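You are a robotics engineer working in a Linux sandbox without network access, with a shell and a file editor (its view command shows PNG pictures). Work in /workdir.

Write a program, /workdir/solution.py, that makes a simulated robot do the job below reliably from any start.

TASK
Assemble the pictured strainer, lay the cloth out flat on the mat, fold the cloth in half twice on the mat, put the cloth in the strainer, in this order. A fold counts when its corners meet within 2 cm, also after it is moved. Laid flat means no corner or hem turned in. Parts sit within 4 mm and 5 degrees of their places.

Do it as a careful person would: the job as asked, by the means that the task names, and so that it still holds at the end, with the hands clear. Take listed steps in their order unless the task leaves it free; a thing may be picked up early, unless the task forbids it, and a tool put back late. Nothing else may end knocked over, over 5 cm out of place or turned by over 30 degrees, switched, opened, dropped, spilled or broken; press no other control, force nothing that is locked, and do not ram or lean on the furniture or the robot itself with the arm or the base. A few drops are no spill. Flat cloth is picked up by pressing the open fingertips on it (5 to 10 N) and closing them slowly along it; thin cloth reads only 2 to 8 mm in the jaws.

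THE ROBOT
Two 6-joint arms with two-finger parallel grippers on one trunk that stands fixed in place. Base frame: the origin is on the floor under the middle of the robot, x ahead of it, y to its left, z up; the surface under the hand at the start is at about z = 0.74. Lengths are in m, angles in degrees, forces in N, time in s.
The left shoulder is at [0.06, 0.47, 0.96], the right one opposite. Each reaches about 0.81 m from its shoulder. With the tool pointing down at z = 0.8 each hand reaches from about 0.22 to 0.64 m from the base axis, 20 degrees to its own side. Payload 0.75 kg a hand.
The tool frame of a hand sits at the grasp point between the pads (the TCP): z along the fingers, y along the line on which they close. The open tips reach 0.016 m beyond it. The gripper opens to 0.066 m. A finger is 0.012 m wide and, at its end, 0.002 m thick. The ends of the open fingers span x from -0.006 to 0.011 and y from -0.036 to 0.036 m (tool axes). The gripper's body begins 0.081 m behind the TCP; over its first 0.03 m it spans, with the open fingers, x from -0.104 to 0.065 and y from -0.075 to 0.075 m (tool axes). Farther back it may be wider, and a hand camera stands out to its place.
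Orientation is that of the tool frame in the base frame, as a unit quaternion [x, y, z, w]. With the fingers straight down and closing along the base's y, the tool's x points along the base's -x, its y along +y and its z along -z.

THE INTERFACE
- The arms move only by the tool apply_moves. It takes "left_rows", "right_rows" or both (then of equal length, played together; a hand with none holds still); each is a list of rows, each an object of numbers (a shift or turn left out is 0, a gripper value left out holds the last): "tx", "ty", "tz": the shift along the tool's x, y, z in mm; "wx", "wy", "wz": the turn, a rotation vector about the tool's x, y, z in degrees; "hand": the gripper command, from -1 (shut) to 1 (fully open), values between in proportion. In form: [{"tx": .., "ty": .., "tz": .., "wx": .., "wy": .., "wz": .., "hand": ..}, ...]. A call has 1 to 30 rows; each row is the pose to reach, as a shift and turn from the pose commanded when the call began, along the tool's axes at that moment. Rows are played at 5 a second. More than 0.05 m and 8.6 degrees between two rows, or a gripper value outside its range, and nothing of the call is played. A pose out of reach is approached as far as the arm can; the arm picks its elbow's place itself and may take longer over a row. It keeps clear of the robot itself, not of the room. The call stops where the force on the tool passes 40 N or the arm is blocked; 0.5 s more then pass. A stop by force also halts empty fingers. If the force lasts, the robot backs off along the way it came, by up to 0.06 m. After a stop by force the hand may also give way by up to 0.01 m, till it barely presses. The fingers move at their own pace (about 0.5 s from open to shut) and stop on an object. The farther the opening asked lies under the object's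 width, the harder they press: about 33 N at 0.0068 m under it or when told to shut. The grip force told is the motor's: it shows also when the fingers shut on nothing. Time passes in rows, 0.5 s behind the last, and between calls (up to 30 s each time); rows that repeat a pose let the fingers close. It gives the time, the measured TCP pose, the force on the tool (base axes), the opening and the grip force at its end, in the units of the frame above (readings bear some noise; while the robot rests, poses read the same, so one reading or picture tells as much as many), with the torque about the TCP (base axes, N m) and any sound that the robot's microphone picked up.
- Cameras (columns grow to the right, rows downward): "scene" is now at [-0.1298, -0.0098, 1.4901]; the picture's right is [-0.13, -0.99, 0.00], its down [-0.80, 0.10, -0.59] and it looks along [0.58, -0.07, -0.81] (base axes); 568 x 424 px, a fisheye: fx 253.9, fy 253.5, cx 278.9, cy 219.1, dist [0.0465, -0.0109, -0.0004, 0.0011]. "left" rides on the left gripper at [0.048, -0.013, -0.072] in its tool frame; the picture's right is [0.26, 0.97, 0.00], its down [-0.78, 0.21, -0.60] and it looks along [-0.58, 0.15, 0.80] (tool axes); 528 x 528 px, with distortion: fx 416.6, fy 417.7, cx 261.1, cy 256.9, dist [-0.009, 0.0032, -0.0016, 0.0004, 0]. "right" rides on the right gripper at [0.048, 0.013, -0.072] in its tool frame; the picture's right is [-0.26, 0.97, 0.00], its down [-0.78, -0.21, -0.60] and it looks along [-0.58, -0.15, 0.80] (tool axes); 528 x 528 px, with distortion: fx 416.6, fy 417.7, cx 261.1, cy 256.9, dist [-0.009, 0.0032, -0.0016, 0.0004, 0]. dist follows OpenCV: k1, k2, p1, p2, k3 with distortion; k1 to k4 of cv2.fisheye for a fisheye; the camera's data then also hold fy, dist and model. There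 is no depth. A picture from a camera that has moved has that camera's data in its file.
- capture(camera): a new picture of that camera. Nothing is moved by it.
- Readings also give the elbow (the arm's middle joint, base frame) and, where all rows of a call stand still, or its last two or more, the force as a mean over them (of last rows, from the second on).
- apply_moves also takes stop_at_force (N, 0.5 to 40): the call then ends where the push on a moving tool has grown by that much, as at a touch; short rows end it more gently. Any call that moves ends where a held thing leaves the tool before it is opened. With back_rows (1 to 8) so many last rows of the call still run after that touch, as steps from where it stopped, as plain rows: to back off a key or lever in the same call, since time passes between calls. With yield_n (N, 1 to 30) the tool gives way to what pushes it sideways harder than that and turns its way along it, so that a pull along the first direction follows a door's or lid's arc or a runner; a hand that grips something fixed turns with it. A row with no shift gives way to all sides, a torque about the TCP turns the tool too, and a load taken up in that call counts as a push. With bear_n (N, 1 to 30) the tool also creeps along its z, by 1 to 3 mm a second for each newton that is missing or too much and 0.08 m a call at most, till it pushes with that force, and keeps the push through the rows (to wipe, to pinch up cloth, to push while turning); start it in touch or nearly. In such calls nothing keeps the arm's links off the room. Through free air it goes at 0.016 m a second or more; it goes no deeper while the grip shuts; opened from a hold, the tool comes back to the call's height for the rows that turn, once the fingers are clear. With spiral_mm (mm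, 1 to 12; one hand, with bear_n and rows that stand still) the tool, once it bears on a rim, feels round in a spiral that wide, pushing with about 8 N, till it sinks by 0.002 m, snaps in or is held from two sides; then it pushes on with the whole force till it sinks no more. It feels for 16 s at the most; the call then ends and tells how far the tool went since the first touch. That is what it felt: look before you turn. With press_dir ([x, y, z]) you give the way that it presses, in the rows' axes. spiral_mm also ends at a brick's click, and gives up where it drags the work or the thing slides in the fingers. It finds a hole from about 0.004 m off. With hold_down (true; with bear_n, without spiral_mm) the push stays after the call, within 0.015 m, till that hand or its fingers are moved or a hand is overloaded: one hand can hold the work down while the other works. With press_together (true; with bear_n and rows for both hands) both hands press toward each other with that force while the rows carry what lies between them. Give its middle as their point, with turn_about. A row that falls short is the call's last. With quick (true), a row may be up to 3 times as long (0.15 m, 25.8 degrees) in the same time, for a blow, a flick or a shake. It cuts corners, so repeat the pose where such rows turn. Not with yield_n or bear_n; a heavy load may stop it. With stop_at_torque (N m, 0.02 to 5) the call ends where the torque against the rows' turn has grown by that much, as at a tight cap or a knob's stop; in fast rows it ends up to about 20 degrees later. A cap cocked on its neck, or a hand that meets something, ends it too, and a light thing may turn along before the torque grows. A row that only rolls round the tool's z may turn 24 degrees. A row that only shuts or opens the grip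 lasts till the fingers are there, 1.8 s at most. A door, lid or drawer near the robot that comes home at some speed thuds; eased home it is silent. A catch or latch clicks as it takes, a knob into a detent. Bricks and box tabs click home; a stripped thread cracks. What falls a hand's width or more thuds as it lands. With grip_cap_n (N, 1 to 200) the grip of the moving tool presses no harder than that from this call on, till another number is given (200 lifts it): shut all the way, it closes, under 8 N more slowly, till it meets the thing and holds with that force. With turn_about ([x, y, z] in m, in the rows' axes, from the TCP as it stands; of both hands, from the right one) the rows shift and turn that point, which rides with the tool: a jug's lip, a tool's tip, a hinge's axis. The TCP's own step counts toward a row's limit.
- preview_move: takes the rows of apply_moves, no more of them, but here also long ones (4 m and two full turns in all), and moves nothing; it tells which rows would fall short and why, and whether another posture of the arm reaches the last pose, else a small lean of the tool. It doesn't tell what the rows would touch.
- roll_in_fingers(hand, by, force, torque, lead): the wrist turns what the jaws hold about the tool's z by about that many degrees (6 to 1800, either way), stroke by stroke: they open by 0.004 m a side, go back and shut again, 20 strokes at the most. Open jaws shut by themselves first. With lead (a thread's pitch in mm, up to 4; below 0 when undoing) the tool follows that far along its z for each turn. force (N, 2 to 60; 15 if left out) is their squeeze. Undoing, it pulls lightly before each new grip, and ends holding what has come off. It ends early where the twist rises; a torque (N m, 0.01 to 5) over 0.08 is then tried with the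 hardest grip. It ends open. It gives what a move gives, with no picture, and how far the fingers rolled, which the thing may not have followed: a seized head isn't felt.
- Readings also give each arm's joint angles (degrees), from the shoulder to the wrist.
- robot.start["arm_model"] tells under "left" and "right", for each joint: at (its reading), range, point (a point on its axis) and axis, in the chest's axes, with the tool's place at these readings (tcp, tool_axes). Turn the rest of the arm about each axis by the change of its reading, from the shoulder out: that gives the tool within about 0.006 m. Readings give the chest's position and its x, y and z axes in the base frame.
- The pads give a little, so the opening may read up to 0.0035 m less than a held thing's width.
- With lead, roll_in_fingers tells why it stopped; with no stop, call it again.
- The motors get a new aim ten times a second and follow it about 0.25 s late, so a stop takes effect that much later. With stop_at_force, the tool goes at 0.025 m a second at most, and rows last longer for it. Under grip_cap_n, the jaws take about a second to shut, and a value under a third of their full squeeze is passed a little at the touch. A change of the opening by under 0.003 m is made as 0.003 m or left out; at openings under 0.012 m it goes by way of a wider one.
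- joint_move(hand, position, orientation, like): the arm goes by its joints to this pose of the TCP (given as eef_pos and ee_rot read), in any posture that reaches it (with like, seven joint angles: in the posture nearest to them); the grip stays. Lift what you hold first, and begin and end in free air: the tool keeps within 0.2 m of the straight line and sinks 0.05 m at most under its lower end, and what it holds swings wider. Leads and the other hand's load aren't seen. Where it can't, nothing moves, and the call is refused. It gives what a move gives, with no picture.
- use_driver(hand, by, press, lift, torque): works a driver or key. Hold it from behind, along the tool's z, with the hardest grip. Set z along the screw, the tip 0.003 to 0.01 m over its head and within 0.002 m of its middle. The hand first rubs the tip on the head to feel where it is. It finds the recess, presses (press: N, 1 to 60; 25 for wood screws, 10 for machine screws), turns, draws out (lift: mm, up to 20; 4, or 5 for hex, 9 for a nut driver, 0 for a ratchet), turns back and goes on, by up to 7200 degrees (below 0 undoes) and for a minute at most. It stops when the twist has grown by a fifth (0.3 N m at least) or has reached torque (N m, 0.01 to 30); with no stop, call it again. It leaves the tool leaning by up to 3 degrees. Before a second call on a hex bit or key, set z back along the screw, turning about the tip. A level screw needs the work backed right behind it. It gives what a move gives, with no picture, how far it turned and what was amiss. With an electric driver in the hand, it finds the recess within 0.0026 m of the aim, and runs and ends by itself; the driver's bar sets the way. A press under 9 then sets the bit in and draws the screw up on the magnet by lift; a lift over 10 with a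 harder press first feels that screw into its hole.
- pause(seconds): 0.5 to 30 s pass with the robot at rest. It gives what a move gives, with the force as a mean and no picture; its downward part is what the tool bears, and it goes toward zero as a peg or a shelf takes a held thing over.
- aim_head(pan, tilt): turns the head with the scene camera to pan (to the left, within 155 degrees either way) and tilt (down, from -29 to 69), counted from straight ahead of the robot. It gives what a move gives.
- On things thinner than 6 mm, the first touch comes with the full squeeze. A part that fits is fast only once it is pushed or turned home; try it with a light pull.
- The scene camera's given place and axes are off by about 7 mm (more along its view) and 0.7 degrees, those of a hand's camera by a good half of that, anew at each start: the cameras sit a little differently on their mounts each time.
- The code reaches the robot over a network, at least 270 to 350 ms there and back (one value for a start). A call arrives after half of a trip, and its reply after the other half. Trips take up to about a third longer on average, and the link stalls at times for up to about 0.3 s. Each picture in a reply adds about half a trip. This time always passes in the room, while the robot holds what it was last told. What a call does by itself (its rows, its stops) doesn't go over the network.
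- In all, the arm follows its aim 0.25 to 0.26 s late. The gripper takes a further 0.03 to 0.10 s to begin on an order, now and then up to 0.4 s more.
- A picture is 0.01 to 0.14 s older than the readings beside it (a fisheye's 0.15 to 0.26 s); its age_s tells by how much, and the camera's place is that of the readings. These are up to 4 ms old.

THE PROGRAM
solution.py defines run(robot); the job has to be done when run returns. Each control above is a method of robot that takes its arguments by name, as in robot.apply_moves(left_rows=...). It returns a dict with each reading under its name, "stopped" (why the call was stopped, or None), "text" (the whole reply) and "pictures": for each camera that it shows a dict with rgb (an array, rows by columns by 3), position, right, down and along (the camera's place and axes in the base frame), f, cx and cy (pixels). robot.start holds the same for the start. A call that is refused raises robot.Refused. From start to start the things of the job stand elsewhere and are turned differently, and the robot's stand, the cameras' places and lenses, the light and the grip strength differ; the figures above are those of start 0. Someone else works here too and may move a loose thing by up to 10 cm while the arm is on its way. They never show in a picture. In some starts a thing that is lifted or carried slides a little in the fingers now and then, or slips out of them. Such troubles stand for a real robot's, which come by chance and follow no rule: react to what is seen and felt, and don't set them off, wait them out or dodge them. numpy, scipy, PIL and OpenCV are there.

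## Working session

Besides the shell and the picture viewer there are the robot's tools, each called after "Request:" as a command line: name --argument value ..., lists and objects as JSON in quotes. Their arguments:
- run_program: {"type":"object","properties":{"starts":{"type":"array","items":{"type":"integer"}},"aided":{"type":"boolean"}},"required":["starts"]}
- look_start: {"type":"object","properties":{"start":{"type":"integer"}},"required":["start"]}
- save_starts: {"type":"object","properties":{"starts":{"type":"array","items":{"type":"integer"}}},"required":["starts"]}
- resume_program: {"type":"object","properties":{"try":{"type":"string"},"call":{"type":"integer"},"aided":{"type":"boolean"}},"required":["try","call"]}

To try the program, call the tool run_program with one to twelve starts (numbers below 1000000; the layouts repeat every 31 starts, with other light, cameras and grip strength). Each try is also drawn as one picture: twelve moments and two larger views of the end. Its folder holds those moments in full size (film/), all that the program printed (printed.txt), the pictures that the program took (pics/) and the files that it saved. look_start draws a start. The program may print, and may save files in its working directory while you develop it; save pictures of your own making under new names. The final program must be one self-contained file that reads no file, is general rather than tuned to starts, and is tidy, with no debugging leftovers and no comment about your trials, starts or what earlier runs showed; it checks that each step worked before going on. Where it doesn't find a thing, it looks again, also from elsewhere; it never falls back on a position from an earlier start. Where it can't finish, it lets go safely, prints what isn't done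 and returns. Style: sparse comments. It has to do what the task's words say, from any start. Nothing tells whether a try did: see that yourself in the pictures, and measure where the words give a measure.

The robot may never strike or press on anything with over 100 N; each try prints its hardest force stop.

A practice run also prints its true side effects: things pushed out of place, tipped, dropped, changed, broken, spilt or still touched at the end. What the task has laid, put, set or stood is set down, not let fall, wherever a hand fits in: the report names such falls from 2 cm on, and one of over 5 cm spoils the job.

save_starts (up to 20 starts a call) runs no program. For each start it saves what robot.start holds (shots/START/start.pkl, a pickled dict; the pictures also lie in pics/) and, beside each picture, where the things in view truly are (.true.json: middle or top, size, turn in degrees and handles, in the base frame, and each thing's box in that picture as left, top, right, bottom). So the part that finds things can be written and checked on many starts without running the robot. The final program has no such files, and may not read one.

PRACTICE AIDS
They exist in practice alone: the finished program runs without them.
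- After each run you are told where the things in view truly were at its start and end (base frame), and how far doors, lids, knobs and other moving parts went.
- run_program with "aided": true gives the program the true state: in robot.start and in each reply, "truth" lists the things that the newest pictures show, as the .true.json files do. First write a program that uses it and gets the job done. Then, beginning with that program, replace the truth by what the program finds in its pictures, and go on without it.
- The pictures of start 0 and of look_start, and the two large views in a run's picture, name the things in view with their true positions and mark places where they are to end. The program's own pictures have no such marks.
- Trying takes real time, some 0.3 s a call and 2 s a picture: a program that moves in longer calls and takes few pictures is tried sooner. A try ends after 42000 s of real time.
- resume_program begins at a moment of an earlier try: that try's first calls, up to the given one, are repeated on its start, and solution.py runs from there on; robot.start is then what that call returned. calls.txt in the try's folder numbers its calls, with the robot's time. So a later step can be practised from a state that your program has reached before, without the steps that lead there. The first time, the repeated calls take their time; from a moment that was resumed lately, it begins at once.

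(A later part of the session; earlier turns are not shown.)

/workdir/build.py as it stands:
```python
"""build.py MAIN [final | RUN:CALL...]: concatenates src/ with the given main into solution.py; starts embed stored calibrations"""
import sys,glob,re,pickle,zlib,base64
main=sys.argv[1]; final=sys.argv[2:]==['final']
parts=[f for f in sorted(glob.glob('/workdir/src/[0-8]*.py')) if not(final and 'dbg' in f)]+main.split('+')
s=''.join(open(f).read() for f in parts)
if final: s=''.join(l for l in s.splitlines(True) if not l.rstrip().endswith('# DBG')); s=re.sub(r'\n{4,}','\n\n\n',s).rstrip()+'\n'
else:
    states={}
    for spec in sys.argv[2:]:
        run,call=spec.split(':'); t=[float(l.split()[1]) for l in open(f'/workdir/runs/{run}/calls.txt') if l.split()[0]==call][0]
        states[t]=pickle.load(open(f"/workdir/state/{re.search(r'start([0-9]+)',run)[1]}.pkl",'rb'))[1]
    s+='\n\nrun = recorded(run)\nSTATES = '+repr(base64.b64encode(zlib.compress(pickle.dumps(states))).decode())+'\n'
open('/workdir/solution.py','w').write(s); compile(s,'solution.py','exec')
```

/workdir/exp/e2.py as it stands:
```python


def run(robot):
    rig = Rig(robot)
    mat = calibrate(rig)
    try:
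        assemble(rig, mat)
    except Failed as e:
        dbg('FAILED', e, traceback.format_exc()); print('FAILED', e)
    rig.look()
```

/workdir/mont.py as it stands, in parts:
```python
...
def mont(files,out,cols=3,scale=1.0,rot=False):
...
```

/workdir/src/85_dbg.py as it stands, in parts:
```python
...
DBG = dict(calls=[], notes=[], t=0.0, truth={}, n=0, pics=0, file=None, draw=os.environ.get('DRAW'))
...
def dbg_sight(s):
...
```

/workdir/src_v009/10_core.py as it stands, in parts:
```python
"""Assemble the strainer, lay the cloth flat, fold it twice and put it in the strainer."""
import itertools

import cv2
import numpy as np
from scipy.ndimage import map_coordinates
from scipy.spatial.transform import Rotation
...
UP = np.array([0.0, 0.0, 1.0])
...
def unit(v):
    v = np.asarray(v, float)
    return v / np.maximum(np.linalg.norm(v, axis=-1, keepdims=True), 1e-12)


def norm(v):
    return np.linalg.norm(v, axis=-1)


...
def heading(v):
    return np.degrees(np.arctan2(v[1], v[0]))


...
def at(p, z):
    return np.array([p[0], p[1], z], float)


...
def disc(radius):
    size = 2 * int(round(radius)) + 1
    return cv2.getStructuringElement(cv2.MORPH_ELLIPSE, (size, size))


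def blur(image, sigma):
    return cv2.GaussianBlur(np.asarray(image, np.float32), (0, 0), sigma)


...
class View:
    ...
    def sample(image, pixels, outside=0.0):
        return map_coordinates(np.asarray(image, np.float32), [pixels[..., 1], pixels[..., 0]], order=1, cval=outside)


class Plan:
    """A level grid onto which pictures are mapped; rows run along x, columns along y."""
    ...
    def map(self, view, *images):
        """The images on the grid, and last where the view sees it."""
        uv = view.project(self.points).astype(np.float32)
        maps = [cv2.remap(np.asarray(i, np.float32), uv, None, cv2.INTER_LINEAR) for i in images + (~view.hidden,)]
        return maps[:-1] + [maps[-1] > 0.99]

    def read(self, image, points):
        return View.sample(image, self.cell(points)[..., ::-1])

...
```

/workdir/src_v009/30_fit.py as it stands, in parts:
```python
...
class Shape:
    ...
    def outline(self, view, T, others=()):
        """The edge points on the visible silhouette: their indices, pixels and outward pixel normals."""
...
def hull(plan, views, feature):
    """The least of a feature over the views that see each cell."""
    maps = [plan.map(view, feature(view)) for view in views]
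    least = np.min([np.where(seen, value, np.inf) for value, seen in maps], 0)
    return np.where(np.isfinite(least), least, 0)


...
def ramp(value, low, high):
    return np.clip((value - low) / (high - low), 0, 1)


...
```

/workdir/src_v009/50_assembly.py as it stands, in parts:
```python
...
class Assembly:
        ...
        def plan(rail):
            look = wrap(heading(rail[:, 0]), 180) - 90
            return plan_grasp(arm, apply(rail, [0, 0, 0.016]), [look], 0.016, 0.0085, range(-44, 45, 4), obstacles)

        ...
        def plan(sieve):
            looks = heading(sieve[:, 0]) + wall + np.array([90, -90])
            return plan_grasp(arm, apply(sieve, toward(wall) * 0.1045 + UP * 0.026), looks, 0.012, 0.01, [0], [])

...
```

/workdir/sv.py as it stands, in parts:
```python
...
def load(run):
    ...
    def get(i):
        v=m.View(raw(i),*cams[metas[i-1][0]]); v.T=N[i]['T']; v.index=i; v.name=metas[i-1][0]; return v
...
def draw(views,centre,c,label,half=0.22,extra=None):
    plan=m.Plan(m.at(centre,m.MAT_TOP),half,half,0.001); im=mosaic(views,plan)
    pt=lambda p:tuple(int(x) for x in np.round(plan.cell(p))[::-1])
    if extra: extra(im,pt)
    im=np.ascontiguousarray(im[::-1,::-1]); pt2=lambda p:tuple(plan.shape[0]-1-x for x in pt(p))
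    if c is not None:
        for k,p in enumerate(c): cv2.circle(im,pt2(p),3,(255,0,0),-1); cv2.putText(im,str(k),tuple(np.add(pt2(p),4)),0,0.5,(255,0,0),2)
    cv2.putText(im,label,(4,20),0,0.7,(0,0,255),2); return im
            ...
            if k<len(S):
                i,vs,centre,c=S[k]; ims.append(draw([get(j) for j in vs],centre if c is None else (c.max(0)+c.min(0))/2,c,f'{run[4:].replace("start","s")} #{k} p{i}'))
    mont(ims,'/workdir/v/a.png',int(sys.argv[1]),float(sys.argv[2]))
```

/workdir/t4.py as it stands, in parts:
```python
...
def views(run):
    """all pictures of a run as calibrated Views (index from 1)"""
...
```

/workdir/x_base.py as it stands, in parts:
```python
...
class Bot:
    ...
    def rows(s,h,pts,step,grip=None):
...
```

View /workdir/v/a.png

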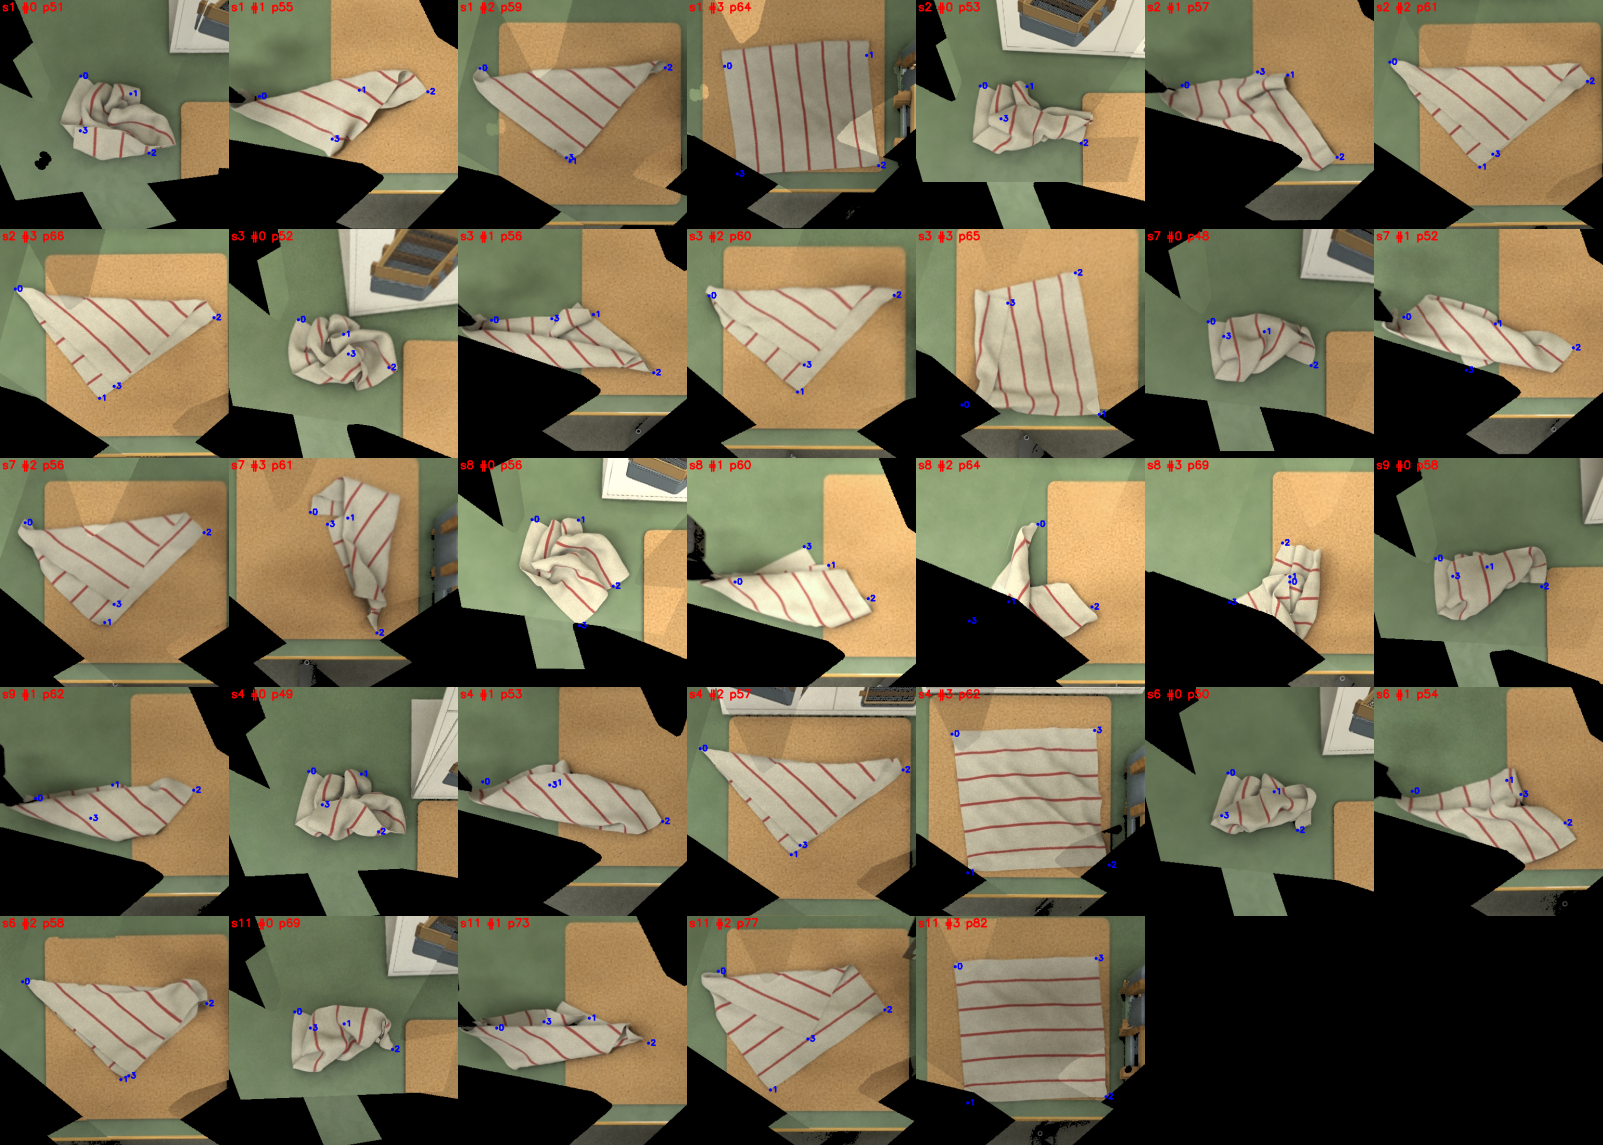

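```bash
cd /workdir && grep -n "def hull" -A12 src/30_fit.py; grep -n "def ramp" -A4 src/30_fit.py; grep -n "class Shape" -A32 src/30_fit.py; cat > src/60_cloth_vision.py <<'E'


# ---------------------------------------------------------------- seeing the cloth

SIDE = 0.27
Corner = collections.namedtuple('Corner', 'place inward angle doubt index')


def linen(view):
    return ramp(view.blue, -0.34, -0.25) * ramp(view.red, -0.07, -0.01) * ramp(view.blue, 0.03, -0.02) * ~view.dark


def stripes(view):
    return ramp(view.red, 0.2, 0.5) * ramp(view.blue, -0.36, -0.26) * ~view.dark


def line_through(points):
    """A point on the line that fits the points, and its direction."""
    line = cv2.fitLine(np.float32(points[:, :2] * 1000), cv2.DIST_HUBER, 2, 0.01, 0.001).ravel().astype(float)
    return at(line[2:] / 1000, points[0, 2]), at(line[:2], 0)


def crossing(a, b):
    return a[0] + a[1] * np.linalg.lstsq(np.c_[a[1], -b[1]], b[0] - a[0], rcond=None)[0][0]


class Sight:
    """The cloth's footprint as the views show it."""

    def __init__(self, views, centre, half=0.3, step=0.001):
        self.views = views
        self.plan = plan = Plan(centre + UP * 0.001, half, half, step)
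        mask = (blur(hull(plan, views, linen), 1) > 0.5).astype(np.uint8)
        mask = cv2.morphologyEx(cv2.morphologyEx(mask, cv2.MORPH_OPEN, disc(0.002 / step)), cv2.MORPH_CLOSE, disc(0.003 / step))
        red, seen = np.max([(value * seen, seen) for value, seen in (plan.map(view, stripes(view)) for view in views)], 0)
        count, labels = cv2.connectedComponents(mask)
        weights = np.bincount(labels.ravel(), red.ravel() * mask.ravel(), count)
        mask = np.uint8((labels == np.argmax(weights)) & (mask > 0))
        contours = cv2.findContours(mask, cv2.RETR_EXTERNAL, cv2.CHAIN_APPROX_NONE)[0]
        self.mask = cv2.drawContours(mask, contours, -1, 1, -1) > 0
        self.outline = plan.place(contours[0][:, 0, ::-1]) if contours else np.zeros((0, 3))
        self.points = plan.points[self.mask]
        self.area = self.mask.sum() * (step / SIDE) ** 2
        self.found = self.area > 0.06 and weights.max() * step ** 2 > 5e-5
        self.middle = (self.points.min(0) + self.points.max(0)) / 2 if self.found else centre
        self.whole = self.found and plan.read(cv2.erode(np.uint8(seen), disc(3), borderValue=0), self.outline).mean() > 0.995
        dbg_sight(self)  # DBG

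    def inward(self, p, radius=0.03):
        near = self.points[norm(self.points[:, :2] - p[:2]) < radius]
        return unit(at(near.mean(0) - p, 0))

    def gap(self, p):
        return norm(self.outline[:, :2] - p[:2]).min()

    def walk(self, start, steps):
        return self.outline[(start + np.asarray(steps)) % len(self.outline)]

    def corners(self):
        """The convex corners of the outline, those most like a corner of flat cloth first."""
        out, reach = self.outline, 22
        back, ahead = unit(np.roll(out, reach, 0) - out), unit(np.roll(out, -reach, 0) - out)
        sharpness = np.where(self.plan.read(self.mask, out + unit(back + ahead) * 0.006) > 0.5, (back * ahead).sum(1), -1)
        found = []
        for i in np.flatnonzero((sharpness >= maximum_filter1d(sharpness, 2 * reach, mode='wrap')) & (sharpness > -0.7)):
            legs = [self.walk(i, way * np.arange(6, 34)) for way in (1, -1)]
            lines = [line_through(leg) for leg in legs]
            ways = [way * np.sign(way @ (leg[-1] - leg[0])) for (_, way), leg in zip(lines, legs)]
            rough = sum(np.abs(np.cross(leg - p, way)[:, 2]).mean() for (p, way), leg in zip(lines, legs))
            angle, place = np.degrees(np.arccos(np.clip(ways[0] @ ways[1], -1, 1))), crossing(*lines)
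            blunt = min(self.gap(place), 0.015)
            doubt = abs(angle - 90) / 15 + blunt / 0.003 + rough / 0.001
            found.append(Corner(place if blunt < 0.005 else out[i], unit(ways[0] + ways[1]), angle, doubt, i))
        return sorted(found, key=lambda corner: corner.doubt)

    def hems(self):
        """Pairs of corners joined by a straight edge as long as the cloth's side, the likeliest first."""
        found = []
        for a, b in itertools.permutations(self.corners(), 2):
            edge = self.walk(a.index, np.arange((b.index - a.index) % len(self.outline) + 1))
            length, along = norm(b.place - a.place), unit(b.place - a.place)
            bow = np.abs(np.cross(edge - a.place, along)[:, 2]).max()
            if abs(length - SIDE) < 0.03 and bow < 0.025:
                found.append((abs(length - SIDE) / 0.006 + bow / 0.005 + (a.doubt + b.doubt) / 2, a, b))
        return sorted(found, key=lambda hem: hem[0])

    def quad(self):
        """The crossings of four straight lines along the outline: near left, near right, far right and far left."""
        box = np.array([at(p, self.plan.z) for p in cv2.boxPoints(cv2.minAreaRect(np.float32(self.outline[:, :2])))])
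        for band in (0.03, 0.012, 0.008):
            lines = []
            for a, b in zip(box, np.roll(box, -1, 0)):
                along, across = ((self.outline - a) @ np.c_[unit(b - a), np.cross(unit(b - a), UP)]).T
                near = self.outline[(np.abs(across) < band) & (np.abs(along - norm(b - a) / 2) < 0.42 * norm(b - a))]
                lines.append(line_through(np.r_[near, [a, b]]))
            box = np.array([crossing(lines[i - 1], lines[i]) for i in range(4)])
        return np.array(sorted(box, key=lambda p: (heading(p - box.mean(0)) - 90) % 360))

    def rectangle(self):
        """The quad's corners as the outline has them, its side lengths, and how far the outline strays from it."""
        quad = self.quad()
        ends = list(zip(quad, np.roll(quad, -1, 0)))
        marks = np.concatenate([np.linspace(a, b, 60) for a, b in ends])
        distances = norm(marks[:, None, :2] - self.outline[None, :, :2])
        stray = max(distances.min(0).max(), distances.min(1).max())
        places = [corner.place for corner in self.corners()]
        corners = np.array([min(places + [p], key=lambda q: norm(q - p) or 0.012) for p in quad])
        return corners, np.array([norm(b - a) for a, b in ends]), stray
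E
python3 - <<'E'
s=open('/workdir/src/10_core.py').read()
s=s.replace("import itertools\n","import collections\nimport itertools\n").replace("from scipy.ndimage import map_coordinates","from scipy.ndimage import map_coordinates, maximum_filter1d")
open('/workdir/src/10_core.py','w').write(s)
E
cat > cv1.py <<'E'
"""cv1.py cols scale RUN:k,k|* ... : draws corners and hems found in logged sights"""
import sv,sys,cv2,numpy as np
from mont import mont
m=sv.m; ims=[]
for spec in sys.argv[3:]:
    run,idx=spec.split(':'); mat,get,S=sv.load(run)
    for k in (range(len(S)) if idx=='*' else map(int,idx.split(','))):
        if k>=len(S): continue
        i,vs,centre,c=S[k]; views=[get(j) for j in vs]
        if not views: continue
        s=m.Sight(views,m.at(centre,centre[2]-0.001))
        cs=s.corners() if s.found else []; hs=s.hems() if s.found else []
        def extra(im,pt):
            for p in s.outline: im[tuple(np.clip(pt(p)[::-1],0,im.shape[0]-1))]=(0,255,255)
            for n,x in enumerate(cs): cv2.circle(im,pt(x.place),9 if n==0 else 5,(0,0,255) if n==0 else (0,200,0),2)
            for h in hs[:1]: cv2.line(im,pt(h[1].place),pt(h[2].place),(255,0,255),2)
        err=lambda p:int(1000*m.norm(c[:,:2]-p[:2]).min()) if c is not None else -1
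        r=s.rectangle() if s.found else None
        print(run,k,'area %.2f'%s.area,'whole',int(s.whole),'corners',[(round(x.doubt,1),int(x.angle),err(x.place)) for x in cs[:4]],'hems',[(round(h[0],1),err(h[1].place),err(h[2].place)) for h in hs[:2]], 'rect' if s.area>0.8 else '', (np.round(r[1]*1000).astype(int).tolist(),int(r[2]*1000),[err(p) for p in r[0]]) if s.area>0.8 else '')
        ims.append(sv.draw(views,s.middle,c,f'{run[4:].replace("start","s")} #{k}',extra=extra))
mont(ims,'/workdir/v/a.png',int(sys.argv[1]),float(sys.argv[2]))
E
python3 build.py exp/e2.py && python3 cv1.py 6 0.58 009_start1:0,2,3 009_start2:0,2 009_start3:0,2,3 009_start7:0,2,3 009_start8:0 009_start9:0  009_start4:0,2,3 009_start6:0,2,3 009_start11:0,2,3 015_start6:1 016_start4:1 | sed 's/np.float64//g'
```

```text
117:def hull(plan, views, feature):
118-    """The least of a feature over the views that see each cell."""
119-    maps = [plan.map(view, feature(view)) for view in views]
120-    least = np.min([np.where(seen, value, np.inf) for value, seen in maps], 0)
121-    return np.where(np.isfinite(least), least, 0)
122-
123-
124-def misfit(view, T, edges):
125-    points, pixels, normals = edges[:3]
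126-    return ((view.project(apply(T, points)) - pixels) * normals).sum(1)
127-
128-
129-def ramp(value, low, high):
129:def ramp(value, low, high):
130-    return np.clip((value - low) / (high - low), 0, 1)
131-
132-
133-def woodiness(view):
4:class Shape:
5-    """A rigid thing made of boxes (low corner, high corner; mm), with points along their edges."""
6-
7-    def __init__(self, boxes, feature, keep=None, spacing=6):
8-        self.boxes = np.array(boxes, float) / 1000
9-        self.feature = feature
10-        points, tangents = [], []
11-        for box in self.boxes:
12-            for axis, ends in itertools.product(range(3), itertools.product((0, 1), repeat=2)):
13-                length = box[1, axis] - box[0, axis]
14-                count = int(length * 1000 / (spacing if length > 0.04 else 3))
15-                edge = np.tile(box[np.insert(ends, axis, 0), range(3)], (count, 1))
16-                edge[:, axis] += (np.arange(count) + 0.5) * length / max(count, 1)
17-                points.append(edge)
18-                tangents.append(np.tile(np.eye(3)[axis], (count, 1)))
19-        points, tangents = np.concatenate(points), np.concatenate(tangents)
20-        kept = np.ones(len(points), bool) if keep is None else keep(points * 1000)
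21-        self.points, self.tangents = points[kept], tangents[kept]
22-
23-    def depth(self, T, eye, targets):
24-        """How far along the rays from the eye to the targets the thing is met (1 is at the target)."""
25-        origin = apply(inverse(T), eye)
26-        rays = apply(inverse(T), targets) - origin
27-        t = (self.boxes - origin)[None] / np.where(np.abs(rays) < 1e-9, 1e-9, rays)[:, None, None]
28-        enter, leave = t.min(2).max(2), t.max(2).min(2)
29-        return np.where((enter < leave) & (leave > 0), enter, np.inf).min(1)
30-
31-    def outline(self, view, T, others=()):
32-        """The edge points on the visible silhouette: their indices, pixels and outward pixel normals."""
33-        P = apply(T, self.points)
34-        side = unit(np.cross(self.tangents @ T[:3, :3].T, P - view.eye)) * 0.0005
35-        a, b = (np.isfinite(self.depth(T, view.eye, P + s * side)) for s in (1, -1))
36-        on = a != b
009_start1 0 area 0.33 whole 1 corners [((2.6), 79, 55), ((2.7), 84, 1), ((2.9), 120, 42), ((3.1), 106, 20)] hems []  
009_start1 2 area 0.49 whole 1 corners [((1.8), 99, 1), ((10.1), 50, 2), ((12.0), 11, 5)] hems [((10.5), 1, 5)]  
009_start1 3 area 0.91 whole 0 corners [((1.6), 83, 2), ((1.7), 84, 30), ((2.2), 81, 29), ((2.9), 125, 26)] hems [((5.8), 29, 30)] rect ([266, 246, 278, 243], 22, [5, 2, 29, 30])
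009_start2 0 area 0.27 whole 1 corners [((1.7), 87, 2), ((2.3), 111, 69), ((3.1), 86, 1), ((3.9), 84, 11)] hems []  
009_start2 2 area 0.55 whole 1 corners [((1.7), 96, 1), ((3.5), 116, 38), ((3.7), 87, 1), ((9.8), 32, 4)] hems [((4.1), 1, 1), ((8.6), 4, 1)]  
009_start3 0 area 1.12 whole 0 corners [((0.0), 89, 376), ((1.4), 88, 209), ((2.1), 88, 2), ((2.4), 86, 248)] hems [((7.3), 376, 255)] rect ([408, 361, 367, 341], 176, [119, 214, 376, 221])
009_start3 2 area 0.55 whole 1 corners [((1.8), 97, 2), ((3.7), 60, 13), ((4.4), 55, 8)] hems [((3.9), 2, 8), ((8.1), 13, 2)]  
009_start3 3 area 0.75 whole 0 corners [((1.7), 83, 2), ((1.9), 97, 2), ((2.0), 95, 67), ((4.8), 133, 37)] hems [((3.5), 2, 2)]  
009_start7 0 area 0.26 whole 1 corners [((1.9), 82, 0), ((2.0), 81, 1), ((2.4), 108, 83), ((3.1), 79, 2)] hems []  
009_start7 2 area 0.59 whole 1 corners [((1.8), 90, 3), ((3.7), 130, 51), ((3.7), 124, 13), ((6.5), 63, 4)] hems [((5.5), 13, 3)]  
009_start7 3 area 0.34 whole 1 corners [((1.8), 95, 109), ((2.6), 84, 3), ((2.9), 120, 79), ((5.0), 120, 3)] hems [((8.3), 4, 109)]  
009_start8 0 area 0.36 whole 0 corners [((1.6), 93, 39), ((2.8), 83, 1), ((2.8), 97, 5), ((3.0), 94, 4)] hems []  
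009_start9 0 area 0.27 whole 1 corners [((1.8), 90, 9), ((2.3), 81, 1), ((2.8), 120, 76), ((4.1), 96, 72)] hems []  
009_start4 0 area 0.28 whole 1 corners [((1.9), 78, 53), ((2.2), 111, 63), ((2.9), 86, 2), ((3.8), 126, 72)] hems []  
009_start4 2 area 0.52 whole 1 corners [((2.2), 96, 1), ((6.2), 42, 7), ((6.6), 71, 2)] hems [((5.8), 1, 2), ((6.0), 7, 1)]  
009_start4 3 area 0.99 whole 0 corners [((1.0), 93, 3), ((2.3), 80, 5), ((2.4), 103, 6), ((3.3), 111, 19)] hems [((3.3), 5, 6), ((4.0), 3, 5)] rect ([258, 266, 275, 272], 11, [6, 11, 3, 5])
009_start6 0 area 0.23 whole 1 corners [((1.6), 100, 27), ((2.8), 86, 0), ((3.3), 87, 78), ((5.0), 119, 34)] hems []  
009_start6 2 area 0.47 whole 1 corners [((3.1), 101, 7), ((5.8), 42, 8), ((6.3), 106, 9), ((6.9), 83, 31)] hems [((6.6), 8, 7)]  
009_start6 3 area 0.99 whole 0 corners [((1.2), 87, 1), ((1.5), 97, 0), ((1.7), 97, 2), ((3.0), 128, 51)] hems [((2.3), 1, 2), ((3.0), 2, 0)] rect ([264, 279, 277, 266], 40, [10, 1, 2, 0])
009_start11 0 area 0.24 whole 1 corners [((2.2), 106, 85), ((2.8), 80, 2), ((5.0), 78, 55), ((12.6), 5, 5)] hems []  
009_start11 2 area 0.67 whole 1 corners [((1.6), 96, 0), ((2.0), 86, 2), ((3.8), 129, 102), ((3.8), 129, 102)] hems [((2.6), 0, 2), ((10.9), 32, 0)]  
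009_start11 3 area 1.01 whole 0 corners [((0.9), 93, 4), ((1.5), 90, 7), ((1.9), 82, 2), ((3.5), 120, 27)] hems [((1.9), 2, 4), ((3.4), 4, 7)] rect ([272, 269, 274, 272], 23, [4, 2, 4, 7])
015_start6 1 area 0.62 whole 1 corners [((1.0), 91, 109), ((1.1), 89, 1), ((1.8), 78, 1), ((1.9), 95, 2)] hems [((4.2), 1, 1), ((7.6), 2, 1)]  
016_start4 1 area 0.65 whole 1 corners [((0.1), 89, 2), ((1.2), 85, 122), ((1.5), 90, 2), ((3.3), 92, 7)] hems [((2.4), 2, 2)]  
```

View /workdir/v/a.png

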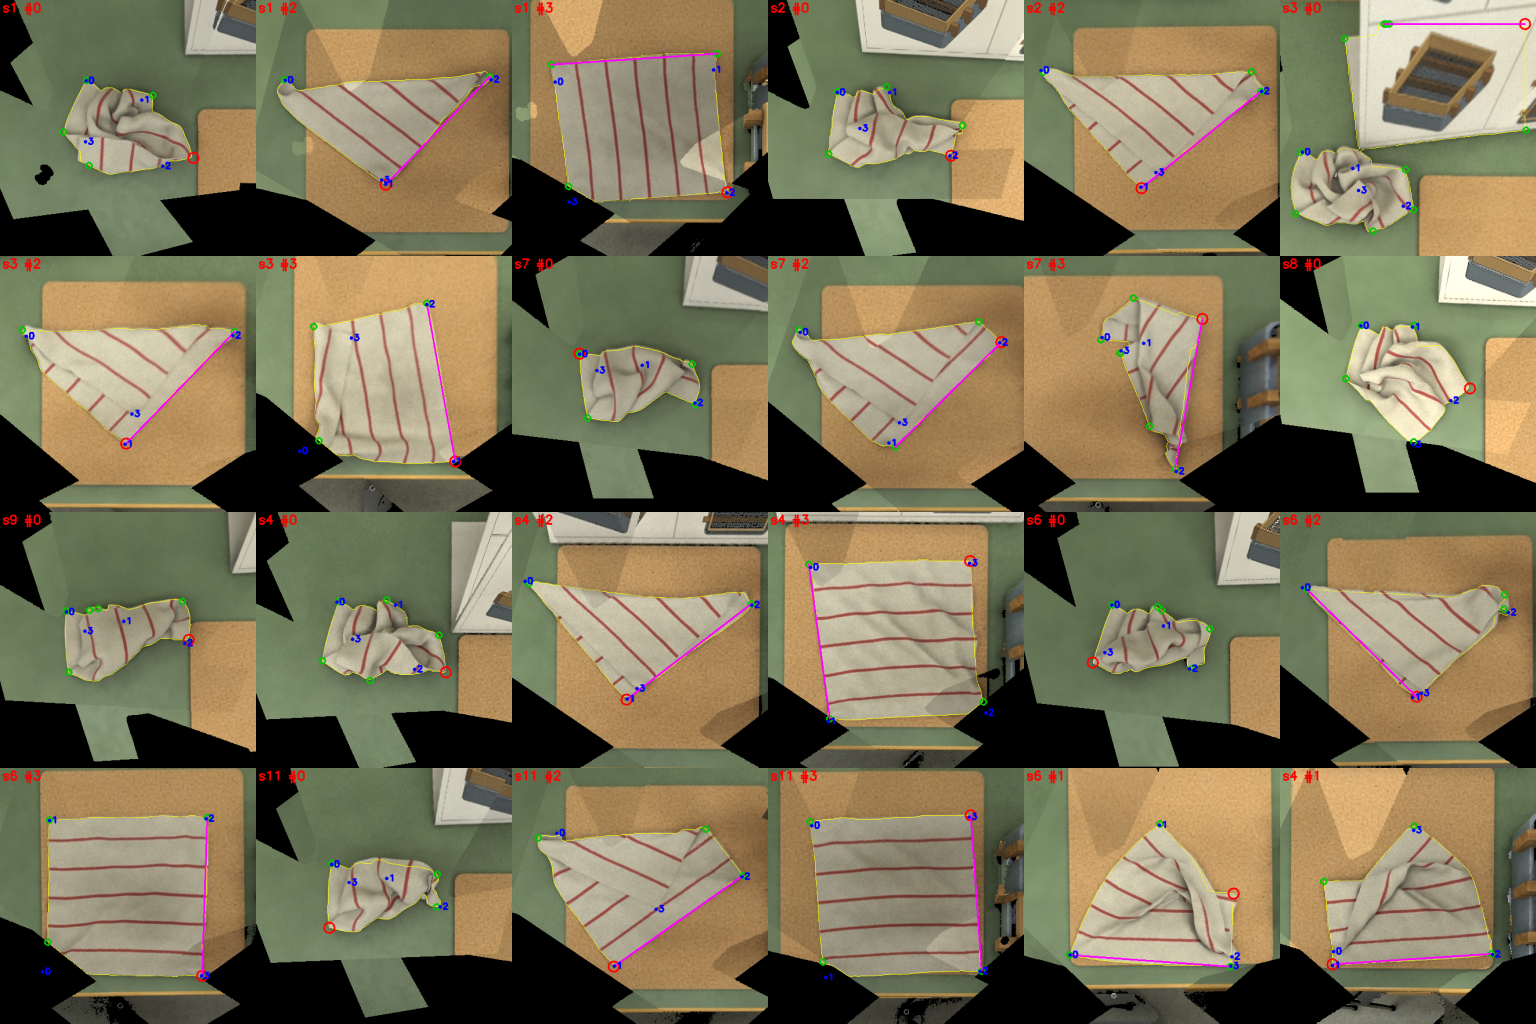

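```bash
cd /workdir && cat > an10.py <<'E'
import sv,cv2,numpy as np
m=sv.m
for st in (1,2,3,4,6,7,8,9,11):
    mat,get,S=sv.load(f'009_start{st}')
    i,vs,centre,c=S[0]; views=[get(j) for j in vs]
    s=m.Sight(views,m.at(centre,0.741))
    # colours: cloth vs other linen
    v=views[0]; lin,red,blue,light,seen=s.plan.map(v,m.linen(v),v.red,v.blue,v.light)
    near=m.norm(s.plan.points[...,:2]-c[:,:2].mean(0))<0.07
    cl=(lin>0.9)&seen&near&(red<0.15); lf=(lin>0.9)&seen&(s.plan.points[...,0]>0.70)&(red<0.15)
    f=lambda k:' '.join('%.3f±%.3f'%(np.median(x[k]),x[k].std()) for x in (red,blue,light)) if k.sum()>50 else '-'
    print(st,'cloth',f(cl),'| leaflet',f(lf), 'min x,max y',np.round([s.plan.points[lf][:,0].min(),s.plan.points[lf][:,1].max()-mat[1,3]],3) if lf.sum()>50 else '')
    masks=[s.plan.map(v,m.linen(v),v.light) for v in views]
    dist=cv2.distanceTransform(np.uint8(~s.mask),cv2.DIST_L2,3); din=cv2.distanceTransform(np.uint8(s.mask),cv2.DIST_L2,3)
    out=[]
    for x in s.corners()[:6]:
        r=m.norm(s.plan.points[...,:2]-x.place[:2])
        both=masks[0][2]&masks[1][2]
        xor=((masks[0][0]>0.5)!=(masks[1][0]>0.5))[(r<0.02)&both].sum()
        sh=np.mean([np.median(L[(r<0.04)&(dist>18)&(dist<28)&sn])-np.mean(L[(r<0.02)&(dist>3)&(dist<8)&sn]) for _,L,sn in masks if ((r<0.02)&sn).sum()>600])
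        ins=np.mean([np.std(L[(r<0.022)&(din>1.5)&sn&(s.plan.map(v,m.stripes(v))[0]<0.05)]) for v,(_,L,sn) in zip(views,masks) if ((r<0.02)&sn).sum()>600])
        out.append('%s%.1f x%d s%.2f i%.3f'%('*' if m.norm(c[:,:2]-x.place[:2]).min()<0.011 else ' ',x.doubt,xor,sh,ins))
    print('    ',' | '.join(out))
E
python3 an10.py 2>&1 | grep -v Warn
```

```text
  return _methods._mean(a, axis=axis, dtype=dtype,
  ret = ret.dtype.type(ret / rcount)
1 cloth 0.036±0.019 -0.139±0.019 5.048±0.203 | leaflet 0.020±0.009 -0.083±0.016 5.272±0.145 min x,max y [0.728 0.198]
     *2.4 x14 s0.04 i0.019 |  2.6 x222 s0.16 i0.051 |  2.7 x38 s0.17 i0.061 |  3.2 x14 s0.08 i0.154 |  5.5 x46 s0.10 i0.026
2 cloth 0.043±0.017 -0.158±0.014 5.099±0.144 | leaflet 0.023±0.023 -0.101±0.024 5.398±0.299 min x,max y [0.703 0.349]
     *1.5 x38 s0.12 i0.031 |  2.3 x20 s0.10 i0.115 | *2.6 x18 s0.02 i0.022 | *4.6 x80 s0.14 i0.087 |  8.6 x50 s0.13 i0.130
3 cloth 0.044±0.020 -0.157±0.017 5.114±0.221 | leaflet 0.019±0.023 -0.096±0.025 5.421±0.305 min x,max y [0.701 0.304]
      0.0 x0 snan inan |  0.8 x0 s0.18 i0.253 |  1.3 x44 s0.06 i0.041 | *2.5 x41 s0.03 i0.025 |  2.8 x127 s0.12 i0.086 |  2.9 x146 s0.34 i0.063
4 cloth 0.037±0.019 -0.153±0.018 5.103±0.207 | leaflet 0.022±0.007 -0.099±0.020 5.259±0.143 min x,max y [0.701 0.186]
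      2.2 x9 s0.08 i0.115 |  2.5 x205 s0.06 i0.092 | *2.9 x8 s0.06 i0.042 |  4.2 x36 s0.16 i0.109 |  4.4 x36 s0.16 i0.109 |  4.8 x85 s0.17 i0.145
6 cloth 0.038±0.019 -0.161±0.016 5.003±0.125 | leaflet 0.023±0.020 -0.096±0.024 5.327±0.290 min x,max y [0.724 0.205]
      1.7 x8 s0.11 i0.116 | *2.7 x6 s0.04 i0.019 |  3.3 x161 s0.05 i0.305 |  4.8 x60 s0.16 i0.144 | *9.3 x74 s0.26 i0.101
7 cloth 0.037±0.019 -0.139±0.019 5.065±0.107 | leaflet 0.018±0.027 -0.082±0.030 5.262±0.343 min x,max y [0.721 0.224]
     *2.2 x17 s0.03 i0.032 |  2.4 x45 s0.11 i0.100 |  3.5 x84 s0.21 i0.249 | *3.5 x22 s0.05 i0.025
8 cloth 0.043±0.018 -0.159±0.012 5.352±0.171 | leaflet 0.027±0.032 -0.069±0.045 5.555±0.425 min x,max y [0.701 0.255]
      1.5 x28 s0.09 i0.048 | *2.2 x8 s0.02 i0.020 | *2.9 x1 s0.01 i0.013 | *3.1 x49 s0.17 i0.062 |  3.6 x31 s0.10 i0.152
9 cloth 0.041±0.019 -0.158±0.017 5.058±0.090 | leaflet 0.029±0.010 -0.105±0.023 5.208±0.243 min x,max y [0.719 0.116]
     *1.6 x169 s0.14 i0.038 | *2.1 x22 s-0.00 i0.029 |  2.8 x25 s0.09 i0.094 |  3.9 x63 s0.19 i0.093 |  6.7 x54 s0.19 i0.096 |  8.8 x69 s0.19 i0.083
11 cloth 0.034±0.021 -0.146±0.018 5.118±0.107 | leaflet 0.018±0.021 -0.081±0.029 5.327±0.291 min x,max y [0.71  0.217]
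      2.1 x16 s0.10 i0.097 | *2.8 x7 s0.01 i0.035 |  5.1 x255 s0.05 i0.317 | *12.6 x18 s0.10 i0.173
```

```bash
cd /workdir && python3 - <<'E'
s=open('src/60_cloth_vision.py').read()
s=s.replace('''def linen(view):
    return ramp(view.blue, -0.34, -0.25) * ramp(view.red, -0.07, -0.01) * ramp(view.blue, 0.03, -0.02) * ~view.dark


def stripes(view):
    return ramp(view.red, 0.2, 0.5) * ramp(view.blue, -0.36, -0.26) * ~view.dark
''','''def stripes(view):
    return ramp(view.red, 0.2, 0.5) * ramp(view.blue, -0.36, -0.26) * ~view.dark


def linen(view):
    """How much each pixel looks like the cloth. Paper is told from it by being a little bluer."""
    pale = ramp(view.blue, -0.34, -0.25) * ramp(view.red, -0.07, -0.01) * ramp(view.blue, 0.03, -0.02) * ~view.dark
    plain = (pale > 0.9) & (view.red < 0.1)
    striped = plain & (blur(stripes(view), 3) > 0.02)
    if striped.sum() < 30:
        return pale
    paper = plain & (blur((view.blue - np.median(view.blue[striped]) - 0.036) * plain, 2.5) > 0)
    paper = cv2.morphologyEx(np.uint8(paper), cv2.MORPH_OPEN, disc(2))
    count, labels, stats, _ = cv2.connectedComponentsWithStats(paper)
    sheets = np.isin(labels, np.flatnonzero(stats[:, cv2.CC_STAT_AREA] > 500)) & (paper > 0)
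    return pale * (1 - cv2.dilate(np.uint8(sheets), disc(3)))
''')
s=s.replace('''        red, seen = np.max([(value * seen, seen) for value, seen in (plan.map(view, stripes(view)) for view in views)], 0)
''','''        self.maps = [plan.map(view, stripes(view), view.light) for view in views]
        red, seen = np.max([(red * seen, seen) for red, _, seen in self.maps], 0)
''')
s=s.replace('''    def corners(self):
        """The convex''','''    def shading(self, p):
        """How unevenly the cloth round p is lit: little where it lies flat."""
        near = (norm(self.plan.points[..., :2] - p[:2]) < 0.022) & (cv2.erode(np.uint8(self.mask), disc(1)) > 0)
        samples = [light[near & seen & (red < 0.05)] for red, light, seen in self.maps]
        return np.mean([sample.std() for sample in samples if len(sample) > 40] or [0.1])

    @functools.cached_property
    def corners(self):
        """The convex''')
s=s.replace("doubt = abs(angle - 90) / 15 + blunt / 0.003 + rough / 0.001","doubt = abs(angle - 90) / 20 + blunt / 0.004 + rough / 0.002 + min(self.shading(out[i]), 0.1) / 0.025")
s=s.replace("self.corners()","self.corners")
open('src/60_cloth_vision.py','w').write(s)
s=open('src/10_core.py').read()
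s=s.replace("import itertools\n","import functools\nimport itertools\n")
open('src/10_core.py','w').write(s)
E
sed -i 's/s.corners()/s.corners/' cv1.py; python3 build.py exp/e2.py && python3 cv1.py 6 0.5 009_start1:0,2 009_start2:0,2 009_start3:0,2 009_start7:0,2 009_start8:0 009_start9:0  009_start4:0,2 009_start6:0,2 009_start11:0,2 015_start6:0 016_start4:0 | sed 's/np.float64//g; s/(\([0-9.]*\))/\1/g; s/009_start/s/' | cut -c1-210
cat > an11.py <<'E'
import sv,cv2,numpy as np,pickle,sys
m=sv.m
for st in range(12):
    run=f'009_start{st}'
    mat,get,S=sv.load(run)
    start,calls,notes=pickle.load(open(f'runs/{run}/log.pkl','rb'))
    out=[]
    for t,n,k in notes:
        if t=='view' and k['arm'] is None and k['cloth']:
            s=m.Sight([get(k['index'])],np.array([0.55,0.0,0.745]),0.68,0.003)
            out.append('%d:%s%d/%.2f'%(k['index'],'' if s.found else 'NOT',1000*m.norm(s.middle[:2]-k['cloth'][0]['centre'][:2]),s.area))
    print(st,' '.join(out[:14]))
E
python3 an11.py
```

```text
s1 0 area 0.33 whole 1 corners [(2.7, 84, 1), (3.9, 79, 55), (4.7, 106, 20), (4.9, 152, 41)] hems []  
s1 2 area 0.49 whole 1 corners [(4.6, 99, 1), (10.2, 50, 2), (12.3, 11, 5)] hems [(12.0, 1, 5)]  
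s2 0 area 0.27 whole 1 corners [(2.8, 87, 2), (3.4, 86, 1), (5.6, 111, 69), (6.2, 84, 11)] hems []  
s2 2 area 0.55 whole 1 corners [(2.3, 96, 1), (4.4, 87, 1), (6.3, 116, 38), (8.6, 32, 4)] hems [(4.8, 1, 1), (8.3, 4, 1)]  
s3 0 area 0.31 whole 1 corners [(2.5, 88, 2), (5.0, 111, 18), (5.9, 109, 62), (6.5, 124, 106)] hems []  
s3 2 area 0.55 whole 1 corners [(2.6, 97, 2), (5.7, 55, 8), (6.1, 60, 13)] hems [(4.9, 2, 8), (9.7, 13, 2)]  
s7 0 area 0.26 whole 1 corners [(2.7, 82, 0), (2.8, 81, 1), (3.4, 79, 2), (5.6, 108, 83)] hems []  
s7 2 area 0.59 whole 1 corners [(2.7, 90, 3), (5.2, 130, 51), (5.7, 124, 13), (8.2, 63, 4)] hems [(6.9, 13, 3)]  
s8 0 area 0.36 whole 0 corners [(2.5, 97, 5), (3.0, 83, 1), (3.3, 93, 39), (4.6, 94, 4)] hems []  
s9 0 area 0.27 whole 1 corners [(2.7, 81, 1), (2.7, 90, 9), (5.7, 120, 76), (6.4, 96, 72)] hems []  
s4 0 area 0.28 whole 1 corners [(3.9, 86, 2), (5.1, 78, 53), (5.5, 111, 63), (5.6, 126, 72)] hems []  
s4 2 area 0.52 whole 1 corners [(3.3, 96, 1), (5.6, 42, 7), (6.3, 71, 2)] hems [(6.3, 1, 2), (6.3, 7, 1)]  
s6 0 area 0.23 whole 1 corners [(2.8, 86, 0), (5.0, 100, 27), (6.3, 87, 78), (7.1, 119, 34)] hems []  
s6 2 area 0.47 whole 1 corners [(4.2, 101, 7), (5.6, 42, 8), (6.8, 83, 31), (7.5, 106, 9)] hems [(7.1, 8, 7)]  
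s11 0 area 0.24 whole 1 corners [(3.5, 80, 2), (5.3, 106, 85), (7.2, 78, 55), (13.0, 5, 5)] hems []  
s11 2 area 0.67 whole 1 corners [(2.6, 96, 0), (3.1, 86, 2), (6.6, 129, 102), (6.6, 129, 102)] hems [(3.6, 0, 2), (12.1, 32, 0)]  
015_start6 0 area 1.00 whole 0 corners [(2.1, 97, 1), (3.0, 104, 2), (3.8, 134, 43), (4.3, 105, 9)] hems [(4.0, 2, 1), (5.2, 9, 2)] rect ([264, 279, 277, 265], 34, [10, 9, 2, 1])
016_start4 0 area 0.98 whole 0 corners [(1.7, 93, 3), (3.1, 79, 8), (3.3, 100, 5), (5.3, 116, 33)] hems [(4.2, 8, 5), (4.5, 3, 8)] rect ([258, 264, 274, 273], 23, [5, 12, 3, 8])
0 1:768/1.52 18:768/1.48
1 1:822/3.55 16:832/3.35 21:833/3.34 49:830/3.35 53:576/3.35 54:754/3.34 57:793/3.04 60:616/3.34 61:200/1.75 62:723/2.60 65:591/3.35 66:200/1.70 67:694/2.61 70:570/3.32
2 1:728/3.24 18:724/3.32 51:723/3.32 55:428/4.45 56:689/3.33 59:636/6.87 62:522/3.32 63:745/0.57 64:663/2.80 67:524/3.34 68:648/0.17 69:657/2.80 72:492/3.32 73:740/0.19
3 1:767/1.84 18:764/1.90 50:764/1.91 54:507/2.88 55:859/1.92 58:159/0.79 61:657/1.89 62:369/2.01 63:751/1.91 66:750/1.91 67:396/2.21 68:738/1.89 71:729/1.98 72:397/2.20
4 1:824/2.51 18:831/2.45 47:759/2.62 51:558/2.48 52:739/2.48 55:143/0.71 58:597/2.47 59:620/0.09 60:701/2.05 63:570/2.49 64:763/1.96 67:607/2.49 71:619/2.48
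5 1:782/1.61 18:833/1.50
6 1:875/1.19 18:818/1.41 48:869/1.28 52:744/1.41 53:921/1.27 56:154/0.73 59:732/1.28 60:390/3.84 61:786/1.28 64:751/1.40 65:810/1.28 68:848/1.28 72:799/1.46 73:801/1.51
7 1:880/1.28 18:871/1.41 46:871/1.41 50:757/1.40 51:912/1.41 54:144/0.85 57:743/1.41 58:339/3.60 59:674/1.40 62:673/1.41 63:NOT137/3.29 64:672/1.41 67:673/1.42 68:731/0.65
8 1:883/1.48 18:878/1.55 54:874/1.57 58:747/1.56 59:908/1.57 62:615/6.08 65:895/1.57 66:367/2.63 67:873/1.56 70:868/1.55 71:660/1.12 72:657/1.10 75:354/5.45 76:690/0.53
9 1:774/1.63 18:829/1.53 56:774/1.64 60:626/1.52 61:764/1.67
10 1:877/1.06 18:799/1.44
11 1:797/2.85 18:737/2.88 67:796/2.77 71:549/2.75 72:746/2.75 75:847/2.00 78:596/2.76 79:402/3.90 80:705/2.26 83:502/2.94 84:698/2.39 87:518/3.04 91:463/2.91 92:708/2.20
```

```bash
cd /workdir && cat > an12.py <<'E'
import sv,cv2,numpy as np,pickle,sys
m=sv.m; rows=[]
for run,i in (('009_start3',50),('009_start8',54),('009_start6',73)):
    mat,get,S=sv.load(run); v=get(i)
    plan=m.Plan([0.58,0.0,0.75],0.38,0.8,0.003)
    rgb,lin,red,seen=plan.map(v,v.rgb,m.linen(v),m.stripes(v))
    g=lambda x:np.dstack([x]*3)*255
    rows.append(np.hstack([np.uint8(np.clip(x,0,255))[::-1,::-1] for x in (rgb[...,::-1],g(lin),g(red))]))
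cv2.imwrite('v/a.png',np.vstack(rows))
E
python3 an12.py
```

```text
(no output)
```

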